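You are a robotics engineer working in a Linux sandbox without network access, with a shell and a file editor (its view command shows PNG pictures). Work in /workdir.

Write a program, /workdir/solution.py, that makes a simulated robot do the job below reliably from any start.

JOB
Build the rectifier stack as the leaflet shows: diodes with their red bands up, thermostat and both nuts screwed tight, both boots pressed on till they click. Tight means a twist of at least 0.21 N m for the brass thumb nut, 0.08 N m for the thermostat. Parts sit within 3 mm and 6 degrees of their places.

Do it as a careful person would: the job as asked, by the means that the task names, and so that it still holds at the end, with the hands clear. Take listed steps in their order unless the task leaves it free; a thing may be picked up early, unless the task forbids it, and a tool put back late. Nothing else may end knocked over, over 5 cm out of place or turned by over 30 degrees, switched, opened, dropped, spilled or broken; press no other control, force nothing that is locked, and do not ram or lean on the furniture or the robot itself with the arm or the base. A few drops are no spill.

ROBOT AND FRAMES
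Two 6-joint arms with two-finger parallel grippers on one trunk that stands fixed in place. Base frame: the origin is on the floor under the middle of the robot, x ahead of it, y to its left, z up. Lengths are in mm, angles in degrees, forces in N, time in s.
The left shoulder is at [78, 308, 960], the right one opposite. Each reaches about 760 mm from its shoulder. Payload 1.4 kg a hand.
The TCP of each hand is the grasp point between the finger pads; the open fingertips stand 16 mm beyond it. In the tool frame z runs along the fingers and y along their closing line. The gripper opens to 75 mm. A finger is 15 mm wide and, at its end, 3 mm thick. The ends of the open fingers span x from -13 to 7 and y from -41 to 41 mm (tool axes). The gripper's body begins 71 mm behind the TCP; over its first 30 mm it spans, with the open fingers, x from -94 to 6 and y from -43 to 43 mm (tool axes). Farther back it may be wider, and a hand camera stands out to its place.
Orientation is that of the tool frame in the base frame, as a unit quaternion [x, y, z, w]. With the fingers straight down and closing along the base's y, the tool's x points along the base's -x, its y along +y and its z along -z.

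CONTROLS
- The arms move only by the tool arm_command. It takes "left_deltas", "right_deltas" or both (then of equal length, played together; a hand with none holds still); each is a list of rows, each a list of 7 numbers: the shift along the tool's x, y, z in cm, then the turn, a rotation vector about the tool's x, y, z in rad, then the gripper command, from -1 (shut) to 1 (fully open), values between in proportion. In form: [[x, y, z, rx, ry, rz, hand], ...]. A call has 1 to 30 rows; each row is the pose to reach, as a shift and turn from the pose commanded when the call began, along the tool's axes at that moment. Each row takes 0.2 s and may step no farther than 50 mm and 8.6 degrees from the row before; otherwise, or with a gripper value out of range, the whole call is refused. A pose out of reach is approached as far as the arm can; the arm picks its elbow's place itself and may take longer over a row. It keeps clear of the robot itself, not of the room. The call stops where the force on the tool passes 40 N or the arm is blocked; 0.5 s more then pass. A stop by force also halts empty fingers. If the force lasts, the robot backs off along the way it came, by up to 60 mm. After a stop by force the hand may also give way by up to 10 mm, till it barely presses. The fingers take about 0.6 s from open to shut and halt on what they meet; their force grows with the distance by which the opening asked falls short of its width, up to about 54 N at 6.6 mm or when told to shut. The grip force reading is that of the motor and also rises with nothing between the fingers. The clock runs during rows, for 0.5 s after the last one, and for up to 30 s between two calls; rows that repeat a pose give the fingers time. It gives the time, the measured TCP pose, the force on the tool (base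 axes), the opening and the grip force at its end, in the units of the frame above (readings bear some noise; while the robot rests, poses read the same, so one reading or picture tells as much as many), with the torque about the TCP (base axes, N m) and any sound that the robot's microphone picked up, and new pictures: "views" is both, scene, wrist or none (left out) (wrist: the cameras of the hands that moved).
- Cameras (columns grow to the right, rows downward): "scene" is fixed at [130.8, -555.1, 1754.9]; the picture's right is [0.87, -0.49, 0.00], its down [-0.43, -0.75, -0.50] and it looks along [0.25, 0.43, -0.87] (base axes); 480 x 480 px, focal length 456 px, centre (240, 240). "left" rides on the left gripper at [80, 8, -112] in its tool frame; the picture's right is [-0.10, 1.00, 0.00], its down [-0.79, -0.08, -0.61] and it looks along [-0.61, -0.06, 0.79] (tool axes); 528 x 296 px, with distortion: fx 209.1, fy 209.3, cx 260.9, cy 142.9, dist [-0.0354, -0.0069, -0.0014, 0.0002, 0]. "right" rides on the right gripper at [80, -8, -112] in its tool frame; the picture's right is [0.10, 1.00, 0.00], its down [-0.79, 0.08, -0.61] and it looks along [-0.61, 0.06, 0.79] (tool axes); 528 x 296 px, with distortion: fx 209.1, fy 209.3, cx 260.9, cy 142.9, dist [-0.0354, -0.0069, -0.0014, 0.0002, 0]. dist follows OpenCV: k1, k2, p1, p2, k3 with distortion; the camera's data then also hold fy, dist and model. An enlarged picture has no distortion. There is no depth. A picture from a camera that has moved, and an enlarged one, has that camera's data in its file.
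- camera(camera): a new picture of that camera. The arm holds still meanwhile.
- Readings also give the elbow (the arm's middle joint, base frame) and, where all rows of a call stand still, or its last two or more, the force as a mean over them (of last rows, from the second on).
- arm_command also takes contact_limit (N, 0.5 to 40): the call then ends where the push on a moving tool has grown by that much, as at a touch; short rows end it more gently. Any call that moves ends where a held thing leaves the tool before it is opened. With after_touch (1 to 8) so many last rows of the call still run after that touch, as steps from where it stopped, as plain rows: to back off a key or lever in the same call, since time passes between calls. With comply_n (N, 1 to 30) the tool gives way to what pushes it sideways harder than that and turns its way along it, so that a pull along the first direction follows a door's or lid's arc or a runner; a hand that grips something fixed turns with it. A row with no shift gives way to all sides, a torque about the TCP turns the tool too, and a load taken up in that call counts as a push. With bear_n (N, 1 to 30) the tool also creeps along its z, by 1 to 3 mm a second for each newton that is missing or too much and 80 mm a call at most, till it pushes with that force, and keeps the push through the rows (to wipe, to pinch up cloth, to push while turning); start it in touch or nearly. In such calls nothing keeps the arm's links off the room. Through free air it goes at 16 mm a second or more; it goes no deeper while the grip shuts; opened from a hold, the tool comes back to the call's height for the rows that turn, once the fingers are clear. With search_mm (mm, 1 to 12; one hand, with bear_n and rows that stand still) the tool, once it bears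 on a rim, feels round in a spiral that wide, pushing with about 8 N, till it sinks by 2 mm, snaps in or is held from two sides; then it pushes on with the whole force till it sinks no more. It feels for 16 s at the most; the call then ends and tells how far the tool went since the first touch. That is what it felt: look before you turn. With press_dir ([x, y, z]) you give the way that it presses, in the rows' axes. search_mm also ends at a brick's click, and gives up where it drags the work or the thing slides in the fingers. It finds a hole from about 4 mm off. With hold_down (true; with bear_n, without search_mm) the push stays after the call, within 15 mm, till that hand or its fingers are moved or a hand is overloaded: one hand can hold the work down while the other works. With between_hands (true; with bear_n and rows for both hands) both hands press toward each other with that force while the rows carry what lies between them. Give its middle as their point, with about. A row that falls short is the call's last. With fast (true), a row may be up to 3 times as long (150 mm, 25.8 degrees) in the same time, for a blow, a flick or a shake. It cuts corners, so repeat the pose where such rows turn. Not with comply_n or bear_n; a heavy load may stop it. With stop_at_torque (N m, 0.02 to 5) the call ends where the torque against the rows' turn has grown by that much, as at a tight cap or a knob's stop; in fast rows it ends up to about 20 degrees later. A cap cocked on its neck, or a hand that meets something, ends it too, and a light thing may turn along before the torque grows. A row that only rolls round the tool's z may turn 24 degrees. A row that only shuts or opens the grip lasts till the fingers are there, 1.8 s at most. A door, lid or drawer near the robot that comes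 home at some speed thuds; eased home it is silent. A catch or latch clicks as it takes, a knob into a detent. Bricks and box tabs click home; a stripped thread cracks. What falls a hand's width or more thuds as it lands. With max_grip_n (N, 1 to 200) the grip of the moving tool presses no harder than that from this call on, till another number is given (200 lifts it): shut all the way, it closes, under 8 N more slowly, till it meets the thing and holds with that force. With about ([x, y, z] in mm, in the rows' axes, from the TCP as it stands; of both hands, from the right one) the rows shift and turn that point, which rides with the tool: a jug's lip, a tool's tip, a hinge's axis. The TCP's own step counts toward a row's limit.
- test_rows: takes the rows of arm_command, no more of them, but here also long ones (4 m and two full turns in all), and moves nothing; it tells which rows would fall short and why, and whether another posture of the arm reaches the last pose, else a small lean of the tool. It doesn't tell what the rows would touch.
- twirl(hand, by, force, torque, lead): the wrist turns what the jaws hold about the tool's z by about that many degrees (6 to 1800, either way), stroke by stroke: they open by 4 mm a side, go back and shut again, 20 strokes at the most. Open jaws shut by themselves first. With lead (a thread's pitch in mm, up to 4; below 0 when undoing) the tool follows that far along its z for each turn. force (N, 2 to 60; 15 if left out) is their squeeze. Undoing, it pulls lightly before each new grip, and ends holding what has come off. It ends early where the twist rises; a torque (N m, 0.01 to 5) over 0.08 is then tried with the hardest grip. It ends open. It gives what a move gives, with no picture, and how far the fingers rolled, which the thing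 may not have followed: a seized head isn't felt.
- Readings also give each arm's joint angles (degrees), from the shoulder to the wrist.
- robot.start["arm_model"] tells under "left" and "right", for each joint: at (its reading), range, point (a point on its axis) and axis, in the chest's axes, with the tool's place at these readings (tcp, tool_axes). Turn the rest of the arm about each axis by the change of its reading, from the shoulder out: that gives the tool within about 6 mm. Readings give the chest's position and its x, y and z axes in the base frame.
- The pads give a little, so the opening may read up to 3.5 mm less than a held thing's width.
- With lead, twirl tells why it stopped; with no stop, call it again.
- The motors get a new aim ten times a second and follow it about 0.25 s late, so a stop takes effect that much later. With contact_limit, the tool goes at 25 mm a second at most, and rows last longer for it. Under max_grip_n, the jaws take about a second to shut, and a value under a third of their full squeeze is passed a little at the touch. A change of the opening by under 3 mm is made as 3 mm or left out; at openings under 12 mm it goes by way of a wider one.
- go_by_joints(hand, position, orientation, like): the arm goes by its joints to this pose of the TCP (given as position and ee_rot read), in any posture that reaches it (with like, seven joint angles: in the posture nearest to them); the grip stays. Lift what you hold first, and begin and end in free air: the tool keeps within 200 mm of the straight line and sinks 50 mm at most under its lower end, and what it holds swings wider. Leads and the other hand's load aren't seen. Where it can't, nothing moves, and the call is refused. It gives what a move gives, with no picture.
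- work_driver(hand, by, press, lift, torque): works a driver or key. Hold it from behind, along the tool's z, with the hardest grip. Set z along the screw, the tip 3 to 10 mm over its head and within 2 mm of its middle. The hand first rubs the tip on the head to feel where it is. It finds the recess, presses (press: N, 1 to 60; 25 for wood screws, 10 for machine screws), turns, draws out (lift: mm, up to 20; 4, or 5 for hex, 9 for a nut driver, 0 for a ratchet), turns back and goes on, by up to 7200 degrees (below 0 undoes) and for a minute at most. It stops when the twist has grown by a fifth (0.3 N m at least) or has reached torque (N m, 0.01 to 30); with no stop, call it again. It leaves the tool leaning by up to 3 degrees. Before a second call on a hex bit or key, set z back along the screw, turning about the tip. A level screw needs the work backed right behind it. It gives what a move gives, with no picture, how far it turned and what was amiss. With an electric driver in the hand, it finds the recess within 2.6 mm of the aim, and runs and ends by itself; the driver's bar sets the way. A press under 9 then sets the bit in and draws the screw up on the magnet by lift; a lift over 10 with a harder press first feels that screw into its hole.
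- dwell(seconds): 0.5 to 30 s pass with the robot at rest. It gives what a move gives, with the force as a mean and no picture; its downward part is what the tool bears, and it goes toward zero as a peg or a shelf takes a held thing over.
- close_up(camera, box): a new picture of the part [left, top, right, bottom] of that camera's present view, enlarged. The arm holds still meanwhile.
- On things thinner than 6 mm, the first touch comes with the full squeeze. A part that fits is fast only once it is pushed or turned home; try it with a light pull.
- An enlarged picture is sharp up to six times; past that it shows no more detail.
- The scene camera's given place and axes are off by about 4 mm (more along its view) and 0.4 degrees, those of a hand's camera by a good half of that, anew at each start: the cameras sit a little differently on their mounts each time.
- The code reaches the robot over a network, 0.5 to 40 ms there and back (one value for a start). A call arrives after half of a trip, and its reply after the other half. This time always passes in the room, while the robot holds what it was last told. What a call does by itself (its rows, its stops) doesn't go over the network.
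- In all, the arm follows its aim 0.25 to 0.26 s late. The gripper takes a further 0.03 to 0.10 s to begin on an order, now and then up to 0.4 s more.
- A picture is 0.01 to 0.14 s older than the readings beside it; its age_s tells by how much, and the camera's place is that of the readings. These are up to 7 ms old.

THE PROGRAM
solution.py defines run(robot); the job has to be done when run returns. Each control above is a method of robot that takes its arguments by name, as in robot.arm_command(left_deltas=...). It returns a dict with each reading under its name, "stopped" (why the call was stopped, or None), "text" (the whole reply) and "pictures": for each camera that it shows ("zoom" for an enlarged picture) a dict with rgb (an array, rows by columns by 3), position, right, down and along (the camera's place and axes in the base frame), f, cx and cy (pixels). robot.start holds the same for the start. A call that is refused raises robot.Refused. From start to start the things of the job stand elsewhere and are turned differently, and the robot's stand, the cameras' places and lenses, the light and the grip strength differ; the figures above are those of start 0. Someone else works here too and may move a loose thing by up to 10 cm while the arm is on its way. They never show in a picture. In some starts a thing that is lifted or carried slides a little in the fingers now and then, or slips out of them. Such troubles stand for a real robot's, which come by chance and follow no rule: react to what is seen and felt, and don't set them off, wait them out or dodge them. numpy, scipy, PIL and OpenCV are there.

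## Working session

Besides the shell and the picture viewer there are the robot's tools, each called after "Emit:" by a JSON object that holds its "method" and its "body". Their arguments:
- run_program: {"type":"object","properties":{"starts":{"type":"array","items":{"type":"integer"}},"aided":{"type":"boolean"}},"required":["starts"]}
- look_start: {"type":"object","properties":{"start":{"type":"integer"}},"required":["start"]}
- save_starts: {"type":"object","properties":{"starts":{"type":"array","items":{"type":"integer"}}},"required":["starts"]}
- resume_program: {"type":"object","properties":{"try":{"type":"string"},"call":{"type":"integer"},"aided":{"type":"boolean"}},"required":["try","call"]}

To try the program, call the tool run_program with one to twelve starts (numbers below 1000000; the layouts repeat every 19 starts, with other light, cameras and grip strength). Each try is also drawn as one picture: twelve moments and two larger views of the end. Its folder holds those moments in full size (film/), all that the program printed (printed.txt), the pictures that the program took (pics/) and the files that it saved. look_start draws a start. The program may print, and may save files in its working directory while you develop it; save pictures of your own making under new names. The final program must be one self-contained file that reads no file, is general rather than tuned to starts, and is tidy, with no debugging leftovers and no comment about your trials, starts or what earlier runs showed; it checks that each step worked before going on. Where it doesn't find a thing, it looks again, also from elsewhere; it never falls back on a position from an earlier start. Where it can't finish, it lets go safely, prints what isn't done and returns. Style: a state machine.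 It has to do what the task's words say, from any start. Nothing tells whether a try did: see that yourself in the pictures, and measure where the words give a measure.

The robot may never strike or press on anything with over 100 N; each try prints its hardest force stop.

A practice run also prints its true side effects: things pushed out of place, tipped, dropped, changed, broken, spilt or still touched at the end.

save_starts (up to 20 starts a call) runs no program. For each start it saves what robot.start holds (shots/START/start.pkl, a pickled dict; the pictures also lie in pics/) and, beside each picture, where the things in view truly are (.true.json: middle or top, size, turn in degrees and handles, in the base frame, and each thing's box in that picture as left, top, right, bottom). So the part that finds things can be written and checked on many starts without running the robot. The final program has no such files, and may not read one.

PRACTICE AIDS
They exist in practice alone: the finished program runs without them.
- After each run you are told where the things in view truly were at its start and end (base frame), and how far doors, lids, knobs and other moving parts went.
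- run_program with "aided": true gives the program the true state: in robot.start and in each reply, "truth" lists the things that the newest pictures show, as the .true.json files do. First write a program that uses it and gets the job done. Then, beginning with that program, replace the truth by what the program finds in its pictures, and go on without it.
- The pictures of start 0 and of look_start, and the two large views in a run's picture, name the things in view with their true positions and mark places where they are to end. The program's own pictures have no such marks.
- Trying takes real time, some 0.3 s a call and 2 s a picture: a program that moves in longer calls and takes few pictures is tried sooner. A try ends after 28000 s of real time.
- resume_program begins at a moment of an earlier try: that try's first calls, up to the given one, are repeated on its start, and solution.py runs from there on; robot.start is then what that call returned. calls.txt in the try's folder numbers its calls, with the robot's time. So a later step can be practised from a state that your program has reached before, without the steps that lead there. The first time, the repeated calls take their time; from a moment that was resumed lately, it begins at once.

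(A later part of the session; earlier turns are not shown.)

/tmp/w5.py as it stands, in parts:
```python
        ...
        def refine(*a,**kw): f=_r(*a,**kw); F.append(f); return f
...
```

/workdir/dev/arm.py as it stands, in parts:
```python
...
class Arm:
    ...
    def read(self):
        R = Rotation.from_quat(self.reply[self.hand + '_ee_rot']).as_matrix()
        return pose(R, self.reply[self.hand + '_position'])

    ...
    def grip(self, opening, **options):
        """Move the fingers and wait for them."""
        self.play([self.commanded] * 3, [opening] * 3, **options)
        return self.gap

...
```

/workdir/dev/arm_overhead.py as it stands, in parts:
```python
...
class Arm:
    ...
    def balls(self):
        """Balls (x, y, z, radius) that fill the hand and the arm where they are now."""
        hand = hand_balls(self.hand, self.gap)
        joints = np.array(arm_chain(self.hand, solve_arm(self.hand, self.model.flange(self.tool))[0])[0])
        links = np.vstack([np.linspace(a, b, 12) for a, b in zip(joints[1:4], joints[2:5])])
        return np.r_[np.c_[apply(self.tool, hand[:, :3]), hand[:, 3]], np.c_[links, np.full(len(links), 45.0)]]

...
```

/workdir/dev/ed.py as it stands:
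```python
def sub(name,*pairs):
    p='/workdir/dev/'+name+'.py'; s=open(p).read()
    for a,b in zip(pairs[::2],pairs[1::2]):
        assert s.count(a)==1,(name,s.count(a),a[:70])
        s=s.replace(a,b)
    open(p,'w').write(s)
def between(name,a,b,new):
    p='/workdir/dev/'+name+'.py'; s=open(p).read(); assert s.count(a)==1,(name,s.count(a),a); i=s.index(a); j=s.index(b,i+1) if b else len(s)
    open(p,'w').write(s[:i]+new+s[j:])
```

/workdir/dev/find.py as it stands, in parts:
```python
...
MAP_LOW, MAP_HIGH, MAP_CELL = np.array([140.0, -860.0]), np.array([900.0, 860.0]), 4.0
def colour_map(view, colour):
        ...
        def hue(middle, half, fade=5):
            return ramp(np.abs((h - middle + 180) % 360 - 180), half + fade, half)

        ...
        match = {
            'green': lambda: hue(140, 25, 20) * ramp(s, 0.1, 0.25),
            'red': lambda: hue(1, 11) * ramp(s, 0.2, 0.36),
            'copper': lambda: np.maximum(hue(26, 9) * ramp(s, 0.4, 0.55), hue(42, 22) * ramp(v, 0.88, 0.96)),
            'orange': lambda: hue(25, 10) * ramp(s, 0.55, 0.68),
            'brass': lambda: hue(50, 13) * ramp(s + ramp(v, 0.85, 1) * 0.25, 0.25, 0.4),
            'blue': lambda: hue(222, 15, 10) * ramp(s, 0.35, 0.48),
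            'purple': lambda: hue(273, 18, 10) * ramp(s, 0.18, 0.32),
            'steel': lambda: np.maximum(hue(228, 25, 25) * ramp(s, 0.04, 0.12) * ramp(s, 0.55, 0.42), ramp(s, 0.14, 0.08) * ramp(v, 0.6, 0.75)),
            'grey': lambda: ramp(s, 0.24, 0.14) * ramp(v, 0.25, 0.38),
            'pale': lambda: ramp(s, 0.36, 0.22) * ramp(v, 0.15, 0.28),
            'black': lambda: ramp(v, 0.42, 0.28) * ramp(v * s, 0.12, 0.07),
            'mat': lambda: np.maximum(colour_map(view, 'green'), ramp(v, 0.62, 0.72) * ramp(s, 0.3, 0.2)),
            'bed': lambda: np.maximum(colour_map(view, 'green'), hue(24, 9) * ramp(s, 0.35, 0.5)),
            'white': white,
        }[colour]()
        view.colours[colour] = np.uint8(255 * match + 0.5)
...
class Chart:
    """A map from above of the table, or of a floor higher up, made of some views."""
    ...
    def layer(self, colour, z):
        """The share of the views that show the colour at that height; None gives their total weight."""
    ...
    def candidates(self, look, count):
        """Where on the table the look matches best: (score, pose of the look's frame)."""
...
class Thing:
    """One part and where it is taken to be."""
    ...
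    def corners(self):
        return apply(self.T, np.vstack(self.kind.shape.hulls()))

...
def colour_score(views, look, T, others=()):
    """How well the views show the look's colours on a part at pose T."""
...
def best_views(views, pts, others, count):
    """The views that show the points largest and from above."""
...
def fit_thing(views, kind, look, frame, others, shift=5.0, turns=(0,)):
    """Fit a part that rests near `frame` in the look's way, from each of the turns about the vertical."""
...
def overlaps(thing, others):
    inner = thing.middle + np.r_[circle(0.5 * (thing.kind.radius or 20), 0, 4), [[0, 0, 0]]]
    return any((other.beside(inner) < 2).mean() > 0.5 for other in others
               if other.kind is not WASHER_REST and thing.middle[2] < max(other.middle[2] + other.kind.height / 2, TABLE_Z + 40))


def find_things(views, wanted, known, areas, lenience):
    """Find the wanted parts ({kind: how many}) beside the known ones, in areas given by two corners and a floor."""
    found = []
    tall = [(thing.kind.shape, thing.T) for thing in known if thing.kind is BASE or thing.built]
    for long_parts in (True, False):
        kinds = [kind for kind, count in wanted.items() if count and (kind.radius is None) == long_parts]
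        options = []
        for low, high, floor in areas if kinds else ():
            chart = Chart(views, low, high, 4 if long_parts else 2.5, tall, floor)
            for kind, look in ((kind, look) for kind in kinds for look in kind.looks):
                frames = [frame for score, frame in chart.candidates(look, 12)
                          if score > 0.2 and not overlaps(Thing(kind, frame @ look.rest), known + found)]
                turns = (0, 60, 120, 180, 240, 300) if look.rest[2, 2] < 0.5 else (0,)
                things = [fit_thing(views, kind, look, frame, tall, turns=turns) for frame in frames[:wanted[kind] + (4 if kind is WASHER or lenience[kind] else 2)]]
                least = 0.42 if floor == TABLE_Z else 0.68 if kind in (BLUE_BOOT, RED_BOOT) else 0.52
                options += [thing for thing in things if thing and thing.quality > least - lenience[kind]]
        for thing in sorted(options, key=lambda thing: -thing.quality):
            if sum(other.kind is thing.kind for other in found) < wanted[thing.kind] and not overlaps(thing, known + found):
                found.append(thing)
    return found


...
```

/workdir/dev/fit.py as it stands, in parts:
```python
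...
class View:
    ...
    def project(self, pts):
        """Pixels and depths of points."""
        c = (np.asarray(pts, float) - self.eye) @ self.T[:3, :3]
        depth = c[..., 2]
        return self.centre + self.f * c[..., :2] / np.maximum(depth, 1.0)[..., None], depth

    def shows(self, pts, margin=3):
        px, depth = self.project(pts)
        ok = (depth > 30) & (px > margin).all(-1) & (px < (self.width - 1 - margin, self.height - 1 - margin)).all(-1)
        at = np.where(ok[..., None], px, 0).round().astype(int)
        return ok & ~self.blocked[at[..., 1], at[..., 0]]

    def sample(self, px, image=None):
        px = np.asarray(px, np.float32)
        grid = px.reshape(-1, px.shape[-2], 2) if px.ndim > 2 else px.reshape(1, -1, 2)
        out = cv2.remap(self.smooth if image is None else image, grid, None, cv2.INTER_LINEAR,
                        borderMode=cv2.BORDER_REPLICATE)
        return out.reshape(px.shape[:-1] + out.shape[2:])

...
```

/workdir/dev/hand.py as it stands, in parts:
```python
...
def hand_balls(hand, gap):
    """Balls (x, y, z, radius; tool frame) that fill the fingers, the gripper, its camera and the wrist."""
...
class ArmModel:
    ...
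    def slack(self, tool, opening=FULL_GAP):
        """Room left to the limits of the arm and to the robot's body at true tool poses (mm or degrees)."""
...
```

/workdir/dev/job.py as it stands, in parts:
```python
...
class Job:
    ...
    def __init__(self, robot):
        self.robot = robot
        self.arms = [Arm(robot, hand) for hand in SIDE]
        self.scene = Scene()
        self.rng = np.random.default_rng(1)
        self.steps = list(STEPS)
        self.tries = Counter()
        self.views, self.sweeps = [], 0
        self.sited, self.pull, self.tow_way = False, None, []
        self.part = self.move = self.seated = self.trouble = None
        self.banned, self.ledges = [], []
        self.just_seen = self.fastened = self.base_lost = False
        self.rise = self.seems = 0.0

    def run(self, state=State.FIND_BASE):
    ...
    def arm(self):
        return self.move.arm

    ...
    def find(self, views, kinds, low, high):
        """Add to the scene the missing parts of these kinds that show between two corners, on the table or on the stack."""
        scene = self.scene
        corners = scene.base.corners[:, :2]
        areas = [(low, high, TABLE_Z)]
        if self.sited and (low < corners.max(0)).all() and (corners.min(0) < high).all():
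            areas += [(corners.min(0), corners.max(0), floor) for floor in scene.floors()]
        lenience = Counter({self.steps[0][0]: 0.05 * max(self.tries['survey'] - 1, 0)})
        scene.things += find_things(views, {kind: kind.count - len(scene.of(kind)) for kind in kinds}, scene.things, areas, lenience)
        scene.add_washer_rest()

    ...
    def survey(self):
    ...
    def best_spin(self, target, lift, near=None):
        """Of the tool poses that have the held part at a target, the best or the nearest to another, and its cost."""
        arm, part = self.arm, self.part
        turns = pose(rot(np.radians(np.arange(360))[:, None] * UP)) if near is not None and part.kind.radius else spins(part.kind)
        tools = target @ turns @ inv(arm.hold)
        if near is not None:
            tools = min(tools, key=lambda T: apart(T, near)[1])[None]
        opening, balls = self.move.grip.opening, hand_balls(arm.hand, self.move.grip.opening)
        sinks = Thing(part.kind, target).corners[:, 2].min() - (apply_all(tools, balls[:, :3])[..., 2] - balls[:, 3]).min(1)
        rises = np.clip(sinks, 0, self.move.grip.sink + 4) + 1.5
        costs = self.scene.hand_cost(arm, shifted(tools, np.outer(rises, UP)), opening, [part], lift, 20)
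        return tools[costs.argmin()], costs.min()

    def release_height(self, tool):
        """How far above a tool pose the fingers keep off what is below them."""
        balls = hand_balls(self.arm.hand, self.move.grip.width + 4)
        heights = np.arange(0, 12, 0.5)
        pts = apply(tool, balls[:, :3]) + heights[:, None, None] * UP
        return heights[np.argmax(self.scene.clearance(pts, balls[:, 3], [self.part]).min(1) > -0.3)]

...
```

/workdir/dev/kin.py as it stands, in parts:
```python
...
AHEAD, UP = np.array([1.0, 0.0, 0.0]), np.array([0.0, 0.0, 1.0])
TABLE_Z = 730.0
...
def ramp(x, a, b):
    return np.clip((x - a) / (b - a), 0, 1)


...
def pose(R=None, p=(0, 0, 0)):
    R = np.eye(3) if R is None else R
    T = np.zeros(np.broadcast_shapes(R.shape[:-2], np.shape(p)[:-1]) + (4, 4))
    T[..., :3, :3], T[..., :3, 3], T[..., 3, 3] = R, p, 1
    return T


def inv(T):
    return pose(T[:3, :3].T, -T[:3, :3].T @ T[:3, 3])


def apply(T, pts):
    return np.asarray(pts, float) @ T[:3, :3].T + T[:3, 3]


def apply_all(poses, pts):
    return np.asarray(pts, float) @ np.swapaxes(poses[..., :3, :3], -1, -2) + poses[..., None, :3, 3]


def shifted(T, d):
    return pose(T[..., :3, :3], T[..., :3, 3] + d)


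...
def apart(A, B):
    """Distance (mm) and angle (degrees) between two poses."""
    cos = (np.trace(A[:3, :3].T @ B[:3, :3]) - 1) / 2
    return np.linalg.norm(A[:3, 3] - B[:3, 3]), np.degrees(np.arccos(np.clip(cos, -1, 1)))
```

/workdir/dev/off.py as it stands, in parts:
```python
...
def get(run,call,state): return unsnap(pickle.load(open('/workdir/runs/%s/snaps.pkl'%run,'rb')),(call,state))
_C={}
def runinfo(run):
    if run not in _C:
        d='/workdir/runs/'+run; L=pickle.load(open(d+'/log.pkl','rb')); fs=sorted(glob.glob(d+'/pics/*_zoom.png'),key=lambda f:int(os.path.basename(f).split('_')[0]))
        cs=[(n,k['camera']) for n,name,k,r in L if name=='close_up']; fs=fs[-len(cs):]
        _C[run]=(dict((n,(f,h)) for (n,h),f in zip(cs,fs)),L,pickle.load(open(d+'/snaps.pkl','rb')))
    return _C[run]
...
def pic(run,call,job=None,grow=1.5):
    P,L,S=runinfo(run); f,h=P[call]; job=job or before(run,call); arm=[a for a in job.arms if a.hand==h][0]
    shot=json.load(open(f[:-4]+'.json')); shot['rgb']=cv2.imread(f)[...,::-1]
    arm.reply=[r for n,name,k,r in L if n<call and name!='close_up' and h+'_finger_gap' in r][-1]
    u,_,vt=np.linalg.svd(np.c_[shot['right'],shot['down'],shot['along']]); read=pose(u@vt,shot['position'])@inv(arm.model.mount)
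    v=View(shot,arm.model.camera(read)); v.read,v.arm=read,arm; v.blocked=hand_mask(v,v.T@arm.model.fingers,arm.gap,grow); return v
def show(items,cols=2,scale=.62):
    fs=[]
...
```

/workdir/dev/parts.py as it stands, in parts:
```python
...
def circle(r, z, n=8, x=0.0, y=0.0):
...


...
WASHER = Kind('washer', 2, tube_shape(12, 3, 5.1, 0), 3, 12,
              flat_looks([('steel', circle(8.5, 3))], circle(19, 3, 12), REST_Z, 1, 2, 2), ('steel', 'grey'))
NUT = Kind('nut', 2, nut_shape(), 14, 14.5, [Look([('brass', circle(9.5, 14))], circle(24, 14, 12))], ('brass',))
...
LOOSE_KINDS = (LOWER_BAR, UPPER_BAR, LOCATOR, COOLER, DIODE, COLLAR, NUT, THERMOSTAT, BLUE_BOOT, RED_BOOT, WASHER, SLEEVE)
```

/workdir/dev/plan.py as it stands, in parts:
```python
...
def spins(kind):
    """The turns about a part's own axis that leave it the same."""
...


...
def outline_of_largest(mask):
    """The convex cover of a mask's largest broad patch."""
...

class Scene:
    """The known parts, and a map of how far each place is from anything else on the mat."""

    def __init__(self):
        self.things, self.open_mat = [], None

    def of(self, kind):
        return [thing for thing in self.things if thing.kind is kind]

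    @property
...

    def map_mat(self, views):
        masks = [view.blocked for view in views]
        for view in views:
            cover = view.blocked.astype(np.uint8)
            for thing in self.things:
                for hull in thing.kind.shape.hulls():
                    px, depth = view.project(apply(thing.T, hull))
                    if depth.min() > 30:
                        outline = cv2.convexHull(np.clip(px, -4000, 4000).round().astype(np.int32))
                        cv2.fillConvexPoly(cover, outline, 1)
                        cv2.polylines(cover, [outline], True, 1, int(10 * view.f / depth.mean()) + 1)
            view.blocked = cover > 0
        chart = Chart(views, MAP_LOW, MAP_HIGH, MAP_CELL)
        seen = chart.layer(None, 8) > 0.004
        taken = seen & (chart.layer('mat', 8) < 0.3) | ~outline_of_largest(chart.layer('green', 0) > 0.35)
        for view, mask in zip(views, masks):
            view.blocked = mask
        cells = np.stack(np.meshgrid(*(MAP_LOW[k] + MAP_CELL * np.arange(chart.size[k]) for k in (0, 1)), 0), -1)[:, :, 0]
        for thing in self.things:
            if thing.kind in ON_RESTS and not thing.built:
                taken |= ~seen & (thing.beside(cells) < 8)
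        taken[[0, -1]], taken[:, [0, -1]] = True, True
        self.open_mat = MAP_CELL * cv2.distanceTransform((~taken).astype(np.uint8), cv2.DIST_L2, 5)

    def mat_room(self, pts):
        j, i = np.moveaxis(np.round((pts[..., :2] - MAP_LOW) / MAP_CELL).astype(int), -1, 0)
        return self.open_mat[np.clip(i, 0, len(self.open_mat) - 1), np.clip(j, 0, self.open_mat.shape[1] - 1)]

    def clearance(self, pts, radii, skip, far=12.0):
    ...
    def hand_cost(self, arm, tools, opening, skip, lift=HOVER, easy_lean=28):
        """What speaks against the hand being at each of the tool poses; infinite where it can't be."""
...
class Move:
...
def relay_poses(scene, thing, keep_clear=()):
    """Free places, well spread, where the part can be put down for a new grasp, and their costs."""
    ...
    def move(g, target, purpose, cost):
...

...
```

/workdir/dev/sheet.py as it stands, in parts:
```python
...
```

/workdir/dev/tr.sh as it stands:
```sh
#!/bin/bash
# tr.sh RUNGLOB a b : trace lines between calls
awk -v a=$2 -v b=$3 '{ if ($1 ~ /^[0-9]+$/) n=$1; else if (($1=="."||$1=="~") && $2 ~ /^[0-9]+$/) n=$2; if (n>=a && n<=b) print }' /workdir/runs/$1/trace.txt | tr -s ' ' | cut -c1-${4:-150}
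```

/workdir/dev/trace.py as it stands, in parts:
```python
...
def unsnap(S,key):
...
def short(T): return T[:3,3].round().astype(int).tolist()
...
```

```bash
cd /workdir/dev; ./tr.sh '048*185' 560 640 190 | tac | awk '!/~/ || !s[$2 $3]++' | tac | tail -62
```

```text
 ~ 606 look_at_base 0.66/0.66 n141 d [0.56 0.55 0.71] r [0.05 0.30 -0.19]
 ~ 606 look_in_hand 0.88/0.88 n91 d [-0.63 0.06 0.96] r [-0.09 -0.29 0.04]
606 INSERT washer
 . 607 r hover z 855.1 lag [-0.42 -0.77 1.2] [-0.00 0.10 0.20] F [1 0 0] tq 0.02 gap 22.8 
 . 608 r insert z 849.2 lag [-0.15 -0.28 3.3] [0.20 -0.00 0.20] F [0 3 7] tq 0.00 gap 22.8 
 . 609 r insert z 847.0 lag [0.11 -0.20 5.1] [0.30 -0.10 0.20] F [0 4 9] tq -0.02 gap 22.8 
 . 610 r hover z 853.0 lag [0.54 -0.83 -0.87] [0.10 -0.00 0.10] F [1 3 0] tq -0.02 gap 22.8 
 . 611 r insert z 848.1 lag [0.02 -0.42 1.6] [-0.00 -0.00 0.20] F [-1 -4 0] tq -0.02 gap 22.8 
 . 612 r insert z 846.8 lag [-0.52 -0.04 4.2] [-0.10 -0.20 0.20] F [1 3 7] tq -0.01 gap 22.8 
 . 613 r hover z 853.8 lag [-0.26 0.62 -0.74] [-0.20 -0.20 0.20] F [1 -2 -3] tq 0.02 gap 22.8 
 . 614 r insert z 847.8 lag [-0.15 -0.09 0.88] [-0.20 -0.20 0.10] F [2 5 3] tq 0.01 gap 22.8 
 . 615 r insert z 845.5 lag [1.2 0.79 2.6] [0.00 -0.60 0.10] F [0 0 3] tq 0.01 gap 22.8 
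 . 616 r hover z 857.9 lag [0.83 0.20 -1.0] [-0.10 -0.40 0.00] F [0 1 -1] tq -0.02 gap 22.8 
616 ALIGN washer
 ~ 618 look_at_base 0.58/0.59 n115 d [0.14 0.26 0.90] r [-0.07 0.43 0.04]
 ~ 618 look_in_hand 0.71/0.73 n94 d [0.82 -0.07 -1.6] r [1.3 -14.4 -0.13]
 . 619 r hover z 860.2 lag [0.46 -0.33 1.1] [0.10 -0.10 -0.00] F [1 1 1] tq 0.01 gap 22.8 
 TROUBLE the washer is caught
619 RECOVER washer
 . 620 r recover z 888.5 lag [0.39 0.33 -0.35] [-0.20 -0.00 -0.00] F [4 8 0] tq -0.02 gap 22.8 
620 CARRY washer
 ~ 621 look_in_hand 0.74/0.74 n99 d [0.03 0.02 -0.12] r [0.01 -0.26 -0.00]
621 SET_DOWN washer
 TROUBLE there is no room to put down the washer
621 RECOVER washer
 . 622 r recover z 914.8 lag [-0.03 0.44 -0.96] [0.00 -0.00 -0.00] F [0 0 -1] tq 0.00 gap 22.8 
622 SET_DOWN washer
 TROUBLE there is no room to put down the washer
622 RECOVER washer
 . 623 r recover z 940.8 lag [0.25 0.67 -0.52] [0.00 -0.00 0.10] F [-1 0 -1] tq 0.00 gap 22.8 
623 SET_DOWN washer
 TROUBLE there is no room to put down the washer
623 RECOVER washer
 . 624 r recover z 963.8 lag [0.60 0.75 -1.8] [0.10 -0.00 -0.00] F [2 2 0] tq -0.03 gap 22.8 
624 SET_DOWN washer
 TROUBLE there is no room to put down the washer
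624 RECOVER washer
 . 625 r recover z 984.5 lag [-0.08 -1.6 -2.9] [0.10 0.10 -0.10] F [2 3 1] tq -0.02 gap 22.8 
625 SET_DOWN washer
 TROUBLE there is no room to put down the washer
625 RECOVER washer
 . 626 r recover z 986.1 lag [5.3 10.1 -22.1] [0.20 -0.30 -0.00] F [0 1 0] tq 0.02 gap 22.8 SHORTan: row 2 (row 2: joint 4 at its end (1 is at the shoulder); short by 5.0 mm and 0.0 degrees)
626 SET_DOWN washer
 TROUBLE there is no room to put down the washer
626 RECOVER washer
 . 627 r recover z 990.8 lag [5.7 9.4 -19.4] [0.60 -0.20 -0.10] F [1 2 0] tq -0.01 gap 22.8 SHORTan: row 3 (row 3: joint 4 at its end (1 is at the shoulder); short by 6.0 mm and 0.0 degrees)
627 SET_DOWN washer
 TROUBLE there is no room to put down the washer
627 RECOVER washer
 . 628 r recover z 994.2 lag [5.1 9.1 -20.5] [0.30 -0.20 0.10] F [2 3 1] tq -0.01 gap 22.8 SHORTan: row 3 (row 3: joint 4 at its end (1 is at the shoulder); short by 5.0 mm and 0.0 degrees)
628 SET_DOWN washer
 TROUBLE there is no room to put down the washer
628 RECOVER washer
 TROUBLE there is no room to put down the washer
628 FINISH washer
628 SET_DOWN washer
 TROUBLE there is no room to put down the washer
 . anchor 629 was [0.44 0.46 -0.49] now [0.20 0.00 0.30] 
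 . 631 r grip z 995.7 lag [0.60 -0.20 1.4] [0.10 -0.10 -0.10] F [0 1 1] tq -0.01 gap 74.9 heard: thud
 . 632 r rise z 997.4 lag [7.6 12.9 -25.7] [0.20 -0.10 -0.10] F [-1 -1 0] tq 0.02 gap 74.9 SHORTan: row 2 (row 2: joint 4 at its end (1 is at the shoulder); short by 6.0 mm and 0.0 degrees)
 . anchor 633 was [0.00 0.00 0.00] now [-0.30 -0.50 -1.1] 
END 634 cpu 247.7
```

```bash
cd /workdir/dev; ./tr.sh '048*185' 592 606 190 | tac | awk '!/~/ || !s[$2 $3]++' | tac ; echo; ./tr.sh '048*186' 641 678 190 | tac | awk '!/~/ || !s[$2 $3]++' | tac | grep -v found;  ./tr.sh '048*186' 894 907 190 | tac | awk '!/~/ || !s[$2 $3]++' | tac | grep -v found
```

```text
 ~ 592 look_at_base 0.85/0.86 n95 d [0.76 -0.61 1.2] r [-0.09 0.11 -0.09]
 ~ 592 look_at_seat 0.75/0.75 n90 d [0.23 -0.01 -0.53] r [0.18 -0.07 -0.00]
 CHECK 0.75 90 [0.17 0.13 0.66] -0.53 0.10 
592 CHOOSE_PART 
592 PLAN washer
 move build right lean 24 w 24 cost 6.2 from [622 -379 742] r 567 to [312 162 821]
592 INSPECT washer
 ~ 595 look_at 0.67/0.72 n79 d [3.2 2.5 -3.6] r [0.32 0.43 -0.03]
595 GRASP washer
 . 596 r grasp z 763.9 lag [0.17 -0.49 2.4] [-0.30 -0.30 -0.10] F [5 -2 0] tq 0.00 gap 36.9 
 . 597 r grasp z 756.3 lag [-0.21 -0.62 2.0] [-0.20 -0.10 -0.10] F [0 1 1] tq -0.02 gap 36.9 
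 . 598 r grasp z 753.4 lag [0.10 -0.40 1.6] [-0.20 0.00 -0.10] F [-2 0 1] tq -0.02 gap 36.9 
 . 599 r grip z 753.2 lag [0.30 -0.30 1.4] [-0.10 -0.20 -0.10] F [-4 0 0] tq 0.00 gap 22.8 
 . 600 r rise z 779.9 lag [-0.59 0.31 -2.0] [-0.10 0.10 -0.10] F [0 0 -1] tq 0.00 gap 22.8 
600 CARRY washer
 ~ 601 look_in_hand 0.87/0.90 n99 d [-3.2 0.24 -1.0] r [0.88 -0.22 -0.37]
604 ALIGN washer
 ~ 606 look_at_base 0.66/0.66 n141 d [0.56 0.55 0.71] r [0.05 0.30 -0.19]
 ~ 606 look_in_hand 0.88/0.88 n91 d [-0.63 0.06 0.96] r [-0.09 -0.29 0.04]
606 INSERT washer

 ~ 641 look_at_base 0.86/0.86 n91 d [0.17 -0.24 0.53] r [-0.00 -0.02 -0.03]
 ~ 641 look_at_seat 0.79/0.79 n70 d [-0.42 0.13 -0.14] r [0.16 -0.13 0.00]
 CHECK 0.79 70 [-0.39 -0.20 0.39] -0.14 0.21 
641 CHOOSE_PART 
641 SEARCH washer
 at [539 -646 742] 0.61
648 PLAN washer
 move build right lean 29 w 24 cost 5.5 from [539 -646 742] r 590 to [266 -8 821]
648 INSPECT washer
 ~ 651 look_at 0.60/0.61 n139 d [-3.1 -1.9 -1.1] r [0.38 0.91 -0.04]
651 GRASP washer
 . 652 r grasp z 763.3 lag [1.4 -0.56 1.2] [-0.30 -0.20 -0.30] F [1 0 0] tq -0.04 gap 36.1 
 . 653 r grasp z 755.6 lag [-0.02 0.67 -0.52] [0.10 0.30 0.10] F [3 -2 0] tq -0.03 gap 36.1 
 . 654 r grasp z 754.8 lag [0.38 0.01 1.3] [-0.10 0.20 -0.10] F [-1 2 1] tq -0.05 gap 36.1 
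 . 655 r grip z 754.6 lag [1.3 -0.69 1.1] [-0.30 0.00 -0.10] F [2 -1 2] tq -0.01 gap 22.7 
 . 656 r rise z 782.9 lag [0.82 -0.00 -0.55] [-0.20 0.00 -0.00] F [3 -3 -1] tq -0.01 gap 22.7 
656 CARRY washer
 ~ 657 look_in_hand 0.86/0.86 n103 d [0.95 0.19 0.09] r [0.08 -1.2 -0.02]
659 ALIGN washer
 ~ 661 look_at_base 0.84/0.85 n87 d [0.53 2.9 -0.08] r [-0.15 -0.20 0.03]
 ~ 661 look_in_hand 0.79/0.79 n91 d [-0.27 0.00 0.44] r [-0.13 -0.03 0.08]
661 INSERT washer
 . 662 r hover z 857.1 lag [0.99 0.07 0.78] [-0.30 -0.00 -0.00] F [-1 -1 1] tq 0.00 gap 22.7 
 . 663 r insert z 849.0 lag [0.78 0.90 0.97] [0.10 -0.20 -0.10] F [1 1 2] tq -0.01 gap 22.7 
 . 664 r insert z 845.0 lag [0.91 0.49 1.0] [0.10 -0.20 -0.10] F [0 0 1] tq 0.00 gap 22.7 
664 LOWER washer
 . 665 r lower z 840.9 lag [1.3 0.37 1.8] [0.10 -0.20 -0.10] F [0 0 1] tq -0.01 gap 22.7 
 . 666 r lower z 837.7 lag [0.79 0.85 3.7] [0.10 -0.20 -0.10] F [-2 -3 8] tq 0.00 gap 22.7 
 . 667 r grip z 836.1 lag [0.29 0.65 2.1] [0.10 -0.20 0.00] F [-1 -1 2] tq 0.01 gap 32.5 
 . 668 r rise z 863.9 lag [-0.12 -1.5 -0.16] [-0.10 0.00 -0.10] F [0 1 -2] tq -0.01 gap 32.5 
668 VERIFY washer
 ~ 670 look_at_base 0.86/0.86 n90 d [1.1 -0.80 0.30] r [-0.20 -0.19 -0.11]
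 ~ 670 look_at_seat 0.66/0.67 n86 d [0.01 -0.65 0.27] r [0.45 -0.22 0.00]
 CHECK 0.66 86 [0.49 -0.46 0.57] 0.27 0.48 
670 CHOOSE_PART 
670 SEARCH washer
677 SURVEY 
 . anchor 678 was [-0.40 0.12 1.9] now [0.00 -0.70 -0.60] 
 . anchor 681 was [-0.10 -0.18 0.83] now [-0.10 -0.20 0.00] 
 . anchor 701 was [1.2 0.81 -1.1] now [-0.20 0.20 0.10] 
 ~ 896 look_at_base 0.63/0.63 n237 d [-0.84 -2.0 -0.78] r [-0.25 0.00 -0.04]
 cpu 28.9
896 SITE_BASE 
 base [335 -75 730] -43.8 None
896 CHOOSE_PART 
896 PLAN washer
 move relay right lean 34 w 24 cost 6.1 from [589 -628 742] r 622 to [310 -560 730]
896 INSPECT washer
 . anchor 897 was [-0.08 -0.79 -1.1] now [-0.40 0.40 -0.10] 
 ~ 900 look_at 0.60/0.60 n139 d [-2.0 -3.8 -1.2] r [0.38 0.84 -0.01]
900 GRASP washer
 . 901 r grasp z 763.1 lag [-0.17 0.71 0.59] [0.10 -0.00 0.00] F [9 -5 -2] tq -0.06 gap 36.1 
 . 902 r grasp z 757.5 lag [-0.31 0.18 1.4] [-0.10 0.00 -0.10] F [5 -2 -1] tq 0.04 gap 36.1 
 . 903 r grasp z 753.7 lag [-0.92 0.72 -0.03] [0.10 -0.00 0.00] F [3 -1 1] tq -0.01 gap 36.1 
 . 904 r grip z 754.8 lag [0.48 0.32 1.2] [-0.00 -0.10 0.10] F [-4 3 1] tq -0.02 gap 23.0 
 . 905 r rise z 782.2 lag [-0.61 0.43 -1.5] [0.10 0.20 -0.10] F [9 -6 -1] tq -0.02 gap 23.0 
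905 CARRY washer
 ~ 906 look_in_hand 0.86/0.91 n103 d [-3.5 -0.03 -1.3] r [-2.3 -2.4 1.6]
906 SET_DOWN washer
 TROUBLE there is no room to put down the washer
906 RECOVER washer
 . 907 r recover z 810.1 lag [0.31 0.45 -2.1] [-0.10 -0.10 0.10] F [5 -3 -1] tq 0.01 gap 23.0 
907 SET_DOWN washer
 TROUBLE there is no room to put down the washer
907 RECOVER washer
```

```bash
cd /workdir/dev; d=/workdir/runs/048_start185; e=/workdir/runs/048_start186; ls $d/o059[3-9]* $d/o06[0-2]* $e/o06[4-7]* $e/o089* $e/o09* | xargs -n1 basename | tr '\n' ' '
```

```text
o0595_look_at.jpg o0601_look_in_hand.jpg o0606_look_at_base.jpg o0606_look_in_hand.jpg o0618_look_at_base.jpg o0618_look_in_hand.jpg o0621_look_in_hand.jpg o0641_look_at_base.jpg o0641_look_at_seat.jpg o0651_look_at.jpg o0657_look_in_hand.jpg o0661_look_at_base.jpg o0661_look_in_hand.jpg o0670_look_at_base.jpg o0670_look_at_seat.jpg o0896_look_at_base.jpg o0900_look_at.jpg o0906_look_in_hand.jpg 
```

```bash
cd /workdir/dev; cat > /tmp/b5.py <<'E'
exec(open('/workdir/dev/off.py').read())
for run,c in (('048_start185',621),('048_start186',906)):
    job=get(run,c,'SET_DOWN'); arm=job.arm
    print(run,'hold',arm.hold.round(2)); print('nominal',(inv(job.move.tool)).round(2)[:3,:3])
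    poses,prices=relay_poses(job.scene,job.part); print(len(poses))
    for target in [job.goal]+poses[:3]:
        tools=target@spins(WASHER)@inv(arm.hold); balls=hand_balls(arm.hand,job.move.grip.opening)
        sinks=Thing(WASHER,target).corners[:,2].min()-(apply_all(tools,balls[:,:3])[...,2]-balls[:,3]).min(1)
        print(short(target),sinks[:3].round(1),job.best_spin(target,30)[1],arm.model.slack(tools).max().round(1))
P,L,S=runinfo('048_start186'); job=get('048_start186',670,'SEARCH')
cs=[c for c in P if 670<c<=677]; print(cs)
views=[pic('048_start186',c,job,4) for c in cs]
mid=job.part.middle; job.scene.things.remove(job.part)
ch=Chart(views,mid[:2]-170,mid[:2]+170,2.5,[],TABLE_Z)
for look in WASHER.looks:
    for score,frame in ch.candidates(look,3):
        t=fit_thing(views,WASHER,look,frame,[])
        vs=best_views(views,apply(frame,look.halo),[],4)
        print(look.rest[2,3],round(float(score),2),short(frame),t and (short(t.T),round(t.quality,2),round(colour_score(vs,look,t.T),2)))
show([(v,WASHER.shape,pose(None,(589,-628,742))) for v in views],2,.7)
E
python3 /tmp/b5.py; grep found /workdir/runs/048_start186/trace.txt | grep -o "washer\[[^ ]*" | tr '\n' ' '
```

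```text
048_start185 hold [[-0.85 -0.49 -0.17 -0.04]
 [-0.5   0.86  0.03  0.16]
 [ 0.14  0.11 -0.98 10.7 ]
 [ 0.    0.    0.    1.  ]]
nominal [[-0.79 -0.45 -0.42]
 [-0.5   0.87  0.  ]
 [ 0.36  0.21 -0.91]]
41
[313, 163, 821] [6.7 6.7 6.7] inf -11.2
[250, -280, 730] [6.7 6.7 6.7] inf 3.0
[250, -200, 730] [6.7 6.7 6.7] inf 2.6
[250, -120, 730] [6.7 6.7 6.7] inf 2.9
048_start186 hold [[-0.74  0.39 -0.55  0.46]
 [ 0.5   0.86 -0.05  0.22]
 [ 0.46 -0.31 -0.83 12.34]
 [ 0.    0.    0.    1.  ]]
nominal [[-0.71  0.41 -0.57]
 [ 0.5   0.87 -0.  ]
 [ 0.49 -0.29 -0.82]]
45
[405, -142, 821] [6.7 6.7 6.7] 1.419327532825079 55.0
[230, -560, 730] [6.7 6.7 6.7] inf 44.6
[230, -480, 730] [6.7 6.7 6.7] inf 11.5
[230, -400, 730] [6.7 6.7 6.7] inf -3.9
[671, 674, 677]
12.0 0.3 [765, -752, 730] ([763, -755, 742], np.float64(0.31), np.float64(0.31))
12.0 0.28 [643, -752, 730] ([644, -754, 742], np.float64(0.23), np.float64(0.23))
12.0 0.25 [643, -822, 730] ([639, -822, 742], np.float64(0.19), np.float64(0.23))
0.0 0.3 [780, -767, 730] ([779, -769, 730], np.float64(0.3), np.float64(0.3))
0.0 0.29 [643, -767, 730] ([640, -767, 730], np.float64(0.24), np.float64(0.23))
0.0 0.26 [665, -767, 730] ([665, -767, 730], np.float64(0.25), np.float64(0.28))
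washer[539,-647]0.44 washer[803,-750]0.42 washer[265,-5]0.61 washer[265,-7]0.61 washer[267,-6]0.61 washer[803,-748]0.45 washer[265,-6]0.61 washer[803,-748]0.45 washer[265,-7]0.61 washer[589,-628]0.38 
```

View /tmp/a.png

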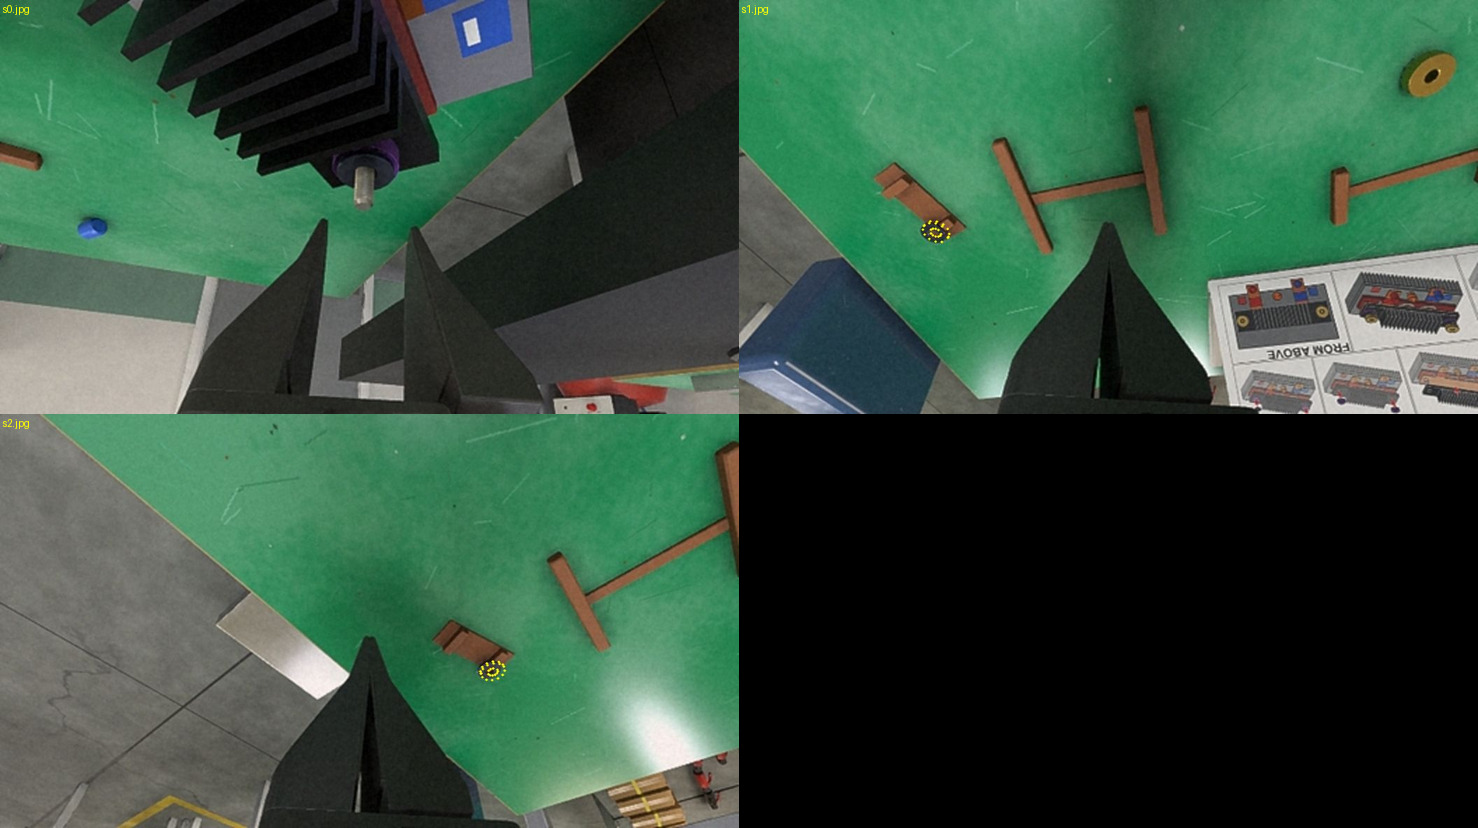

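```bash
cd /workdir/dev; cat > /tmp/b6.py <<'E'
exec(open('/workdir/dev/off.py').read())
import matplotlib
E
python3 -c "import matplotlib" 2>&1 | tail -1; cat > /tmp/b6.py <<'E'
exec(open('/workdir/dev/off.py').read())
for d in sorted(glob.glob('/workdir/runs/04[58]_start*')):
    if d.endswith('.link') or not os.path.exists(d+'/log.pkl'): continue
    run=os.path.basename(d); P,L,S=runinfo(run)
    k=[k for k in S if k[1]=='SURVEY'][0]; job=get(run,*k)
    ins=[q for q in S if q[1]=='GRASP' and unsnap(S,q).part.kind is WASHER]
    T=unsnap(S,ins[0]).part.T
    cols=[]
    for n in sorted(P):
        if n>=k[0]: break
        v=pic(run,n,job,4); pts=apply(T,circle(8.5,3,12))
        if v.shows(pts).all():
            f=fit=refine([v],WASHER.shape,T,(4,4,1,1,1,1),T[:3,3]); pts=apply(f.T,circle(8.5,3,12))
            c=np.median(v.sample(v.project(pts)[0])*v.arm.balance,0)/255
            h,s,vv=cv2.cvtColor(np.float32([[c]]),cv2.COLOR_RGB2HSV)[0,0]
            cols.append('%d,%.2f,%.2f'%(h,s,vv))
    print(run[4:],' | '.join(cols[:7])); _C.clear()
E
python3 /tmp/b6.py
```

```text
ModuleNotFoundError: No module named 'matplotlib'
start136 160,0.18,0.34 | 173,0.11,0.29 | 244,0.11,0.47 | 235,0.14,0.47 | 224,0.24,0.49 | 224,0.23,0.47 | 223,0.20,0.84
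start142 167,0.14,0.27 | 239,0.14,0.47 | 225,0.17,0.65 | 221,0.23,0.40 | 224,0.25,0.42 | 222,0.23,0.72
start143 175,0.08,0.24 | 211,0.13,0.28 | 220,0.25,0.58 | 224,0.24,0.49 | 226,0.22,0.37 | 222,0.25,0.42Traceback (most recent call last):
  File "/tmp/b6.py", line 7, in <module>
    T=unsnap(S,ins[0]).part.T
               ~~~^^^
IndexError: list index out of range
```

```bash
cd /workdir/dev; sed -i "s/    T=unsnap(S,ins\[0\]).part.T/    if not ins: continue\n    T=unsnap(S,ins[0]).part.T/" /tmp/b6.py; python3 /tmp/b6.py | tail -12
```

```text
start148 219,0.07,0.22 | 214,0.18,0.25 | 220,0.13,0.28 | 150,0.33,0.35 | 41,0.07,0.66
start149 310,0.06,0.46 | 253,0.08,0.34 | 217,0.17,0.29 | 238,0.11,0.59
start159 165,0.13,0.29 | 145,0.36,0.44 | 218,0.21,0.55 | 223,0.24,0.39 | 224,0.24,0.46 | 221,0.23,0.65 | 162,0.09,0.39
start170 330,0.04,0.32 | 223,0.20,0.89 | 227,0.19,0.61 | 226,0.18,0.42 | 226,0.20,0.51 | 222,0.25,0.44
start173 215,0.14,0.53 | 209,0.18,0.62 | 216,0.25,0.44 | 221,0.23,0.60 | 224,0.23,0.47 | 155,0.24,0.52 | 166,0.22,0.31
start175 176,0.26,0.24 | 184,0.22,0.20 | 213,0.14,0.62 | 204,0.17,0.41 | 220,0.19,0.59 | 222,0.22,0.51 | 221,0.14,0.89
start178 183,0.10,0.34 | 212,0.20,0.49 | 212,0.19,0.62 | 223,0.25,0.41 | 223,0.24,0.53 | 221,0.22,0.73 | 164,0.12,0.40
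start182 109,0.07,0.47 | 174,0.05,0.49 | 67,0.11,0.40 | 214,0.16,0.57 | 225,0.22,0.43 | 222,0.24,0.47 | 233,0.15,0.64
start183 226,0.12,0.62 | 224,0.20,0.40 | 226,0.21,0.49 | 159,0.14,0.70 | 158,0.07,0.81 | 179,0.11,0.65
start185 33,0.18,0.31 | 19,0.26,0.33 | 235,0.10,0.36 | 355,0.10,0.33 | 225,0.20,0.60 | 244,0.14,0.34 | 228,0.19,0.45
start186 333,0.04,0.21 | 215,0.11,0.28 | 224,0.10,0.23 | 52,0.09,0.79 | 181,0.13,0.35
start187 343,0.09,0.33 | 230,0.14,0.57 | 226,0.18,0.54 | 16,0.18,0.31 | 176,0.19,0.31
```

```bash
cd /workdir/dev; cat > /tmp/e.py <<'E'
exec(open('/workdir/dev/ed.py').read())
sub('find',"""np.maximum(hue(228, 25, 25) * ramp(s, 0.04, 0.12) * ramp(s, 0.55, 0.42), ramp(s, 0.14, 0.08) * ramp(v, 0.6, 0.75)),""",
"""np.maximum(hue(228, 25, 25) * ramp(s, 0.55, 0.42), ramp(s, 0.28, 0.16)) * ramp(v, 0.08, 0.15),""",
'''def find_things(views, wanted, known, areas, lenience):
    """Find the wanted parts ({kind: how many}) beside the known ones, in areas given by two corners and a floor."""''',
'''def find_things(views, wanted, known, areas, on_mat, lenience):
    """Find the wanted parts ({kind: how many}) beside the known ones, in areas given by two corners and a floor."""''',
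"if score > 0.2 and not overlaps(","if score > 0.2 and on_mat(frame[:3, 3]) and not overlaps(",
"chart.candidates(look, 12)","chart.candidates(look, 20)")
sub('parts',"('steel', 'grey'))","('steel',))")
sub('plan',"""        self.things, self.open_mat = [], None
""","""        self.things, self.mat, self.open_mat = [], None, None
""","""    def map_mat(self, views):
""","""    def outline_mat(self, views):
        self.mat = outline_of_largest(Chart(views, MAP_LOW, MAP_HIGH, MAP_CELL).layer('green', 0) > 0.35)

    def on_mat(self, point):
        return cells_at(self.mat, point + circle(20, 0)).any()

    def map_mat(self, views):
""","| ~outline_of_largest(chart.layer('green', 0) > 0.35)","| ~self.mat",
"""        j, i = np.moveaxis(np.round((pts[..., :2] - MAP_LOW) / MAP_CELL).astype(int), -1, 0)
        return self.open_mat[np.clip(i, 0, len(self.open_mat) - 1), np.clip(j, 0, self.open_mat.shape[1] - 1)]
""","""        return cells_at(self.open_mat, pts)
""","""class Scene:
""","""def cells_at(table, pts):
    \"\"\"The values of a map of the table at some points.\"\"\"
    j, i = np.moveaxis(np.round((pts[..., :2] - MAP_LOW) / MAP_CELL).astype(int), -1, 0)
    return table[np.clip(i, 0, len(table) - 1), np.clip(j, 0, table.shape[1] - 1)]


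class Scene:
""")
sub('job',"""        scene.things += find_things(views, {kind: kind.count - len(scene.of(kind)) for kind in kinds}, scene.things, areas, lenience)
""","""        wanted = {kind: kind.count - len(scene.of(kind)) for kind in kinds}
        scene.things += find_things(views, wanted, scene.things, areas, scene.on_mat, lenience)
""","""        self.base_lost = False
        self.find(""","""        self.base_lost = False
        scene.outline_mat(views)
        self.find(""",
"""        rises = np.clip(sinks, 0, self.move.grip.sink + 4) + 1.5
        costs = self.scene.hand_cost(arm, shifted(tools, np.outer(rises, UP)), opening, [part], lift, 20)""",
"""        costs = self.scene.hand_cost(arm, shifted(tools, np.outer(np.maximum(sinks, 0) + 1.5, UP)), opening, [part], lift, 20)""",
"heights = np.arange(0, 12, 0.5)","heights = np.arange(0, 16, 0.5)")
E
python3 /tmp/e.py; cat > /tmp/b4.py <<'E'
exec(open('/workdir/dev/off.py').read())
import time
for d in sorted(sum((glob.glob('/workdir/runs/'+g) for g in sys.argv[1:]),[])):
    if d.endswith('.link') or not os.path.exists(d+'/log.pkl'): continue
    run=os.path.basename(d); P,L,S=runinfo(run)
    k=[k for k in S if k[1]=='SURVEY'][0]
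    job=get(run,*k); after=unsnap(S,[q for q in S if q[1]=='SITE_BASE'][0])
    R={m:r for m,name,kk,r in L}
    V=[pic(run,n,job,4) for n in sorted(P) if n<k[0] and R[n-1].get(P[n][1]+'_finger_gap',0)<10]
    job.views=V; job.sweeps=1; t=time.time(); job.survey()
    out=[]
    for th in job.scene.loose:
        o=min(after.scene.of(th.kind),key=lambda o:apart(o.T,th.T)[0],default=None)
        new=o is None or np.linalg.norm(o.middle-th.middle)>6
        if new or th.kind is WASHER or th.quality<0.52: out.append('%s%s %.2f(%s)'%(th.kind.name,short(th.T),th.quality,'NEW' if new else '%.2f'%o.quality))
    print(run[4:],'; '.join(out),'MISSING',[k.name for k in LOOSE_KINDS if len(job.scene.of(k))<k.count],'%.0fs'%(time.time()-t),flush=True)
    _C.clear()
E
(timeout 570 python3 /tmp/b4.py '048_start*' > /tmp/o1.txt 2>&1 &  timeout 570 python3 /tmp/b4.py '045_start*' > /tmp/o2.txt 2>&1; wait); cat /tmp/o1.txt /tmp/o2.txt
```

```text
start173 washer[536, -561, 742] 0.74(0.74); washer[586, -543, 742] 0.71(0.71) MISSING [] 29s
start175 washer[530, -322, 742] 0.63(0.62); washer[574, -295, 742] 0.55(0.56) MISSING [] 29s
start178 washer[470, -411, 742] 0.69(0.70); washer[427, -439, 742] 0.67(0.63) MISSING [] 24s
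start182 washer[459, -417, 742] 0.69(0.67); washer[505, -392, 742] 0.64(0.62) MISSING ['collar'] 22s
start183 washer[479, -597, 742] 0.63(0.67); washer[427, -595, 742] 0.60(0.61) MISSING ['collar'] 20s
start185 washer[622, -379, 742] 0.66(0.60); washer[667, -404, 742] 0.61(0.60) MISSING [] 21s
start186 washer[590, -638, 742] 0.63(NEW); washer[545, -652, 730] 0.62(NEW) MISSING [] 21s
start187 washer[635, -521, 742] 0.72(0.66); washer[687, -525, 742] 0.68(0.61) MISSING [] 31s
start136 washer[559, -404, 742] 0.67(0.59); washer[610, -396, 742] 0.63(0.64) MISSING [] 28s
start142 washer[474, -423, 742] 0.61(0.56); washer[526, -429, 742] 0.57(0.57) MISSING [] 33s
start143 washer[356, -297, 742] 0.68(0.60); washer[407, -303, 742] 0.61(0.62) MISSING [] 26s
start147 washer[622, -380, 742] 0.69(0.60); washer[667, -406, 742] 0.66(0.63) MISSING [] 20s
start148 washer[588, -635, 742] 0.59(NEW); washer[549, -649, 731] 0.55(NEW) MISSING [] 19s
start149 washer[684, -526, 742] 0.66(0.50); washer[633, -522, 742] 0.66(0.50) MISSING [] 19s
start159 washer[470, -410, 742] 0.66(0.64); washer[427, -439, 742] 0.64(0.54) MISSING [] 22s
start170 washer[459, -326, 742] 0.71(0.63); washer[415, -295, 742] 0.68(0.62) MISSING [] 29s
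```

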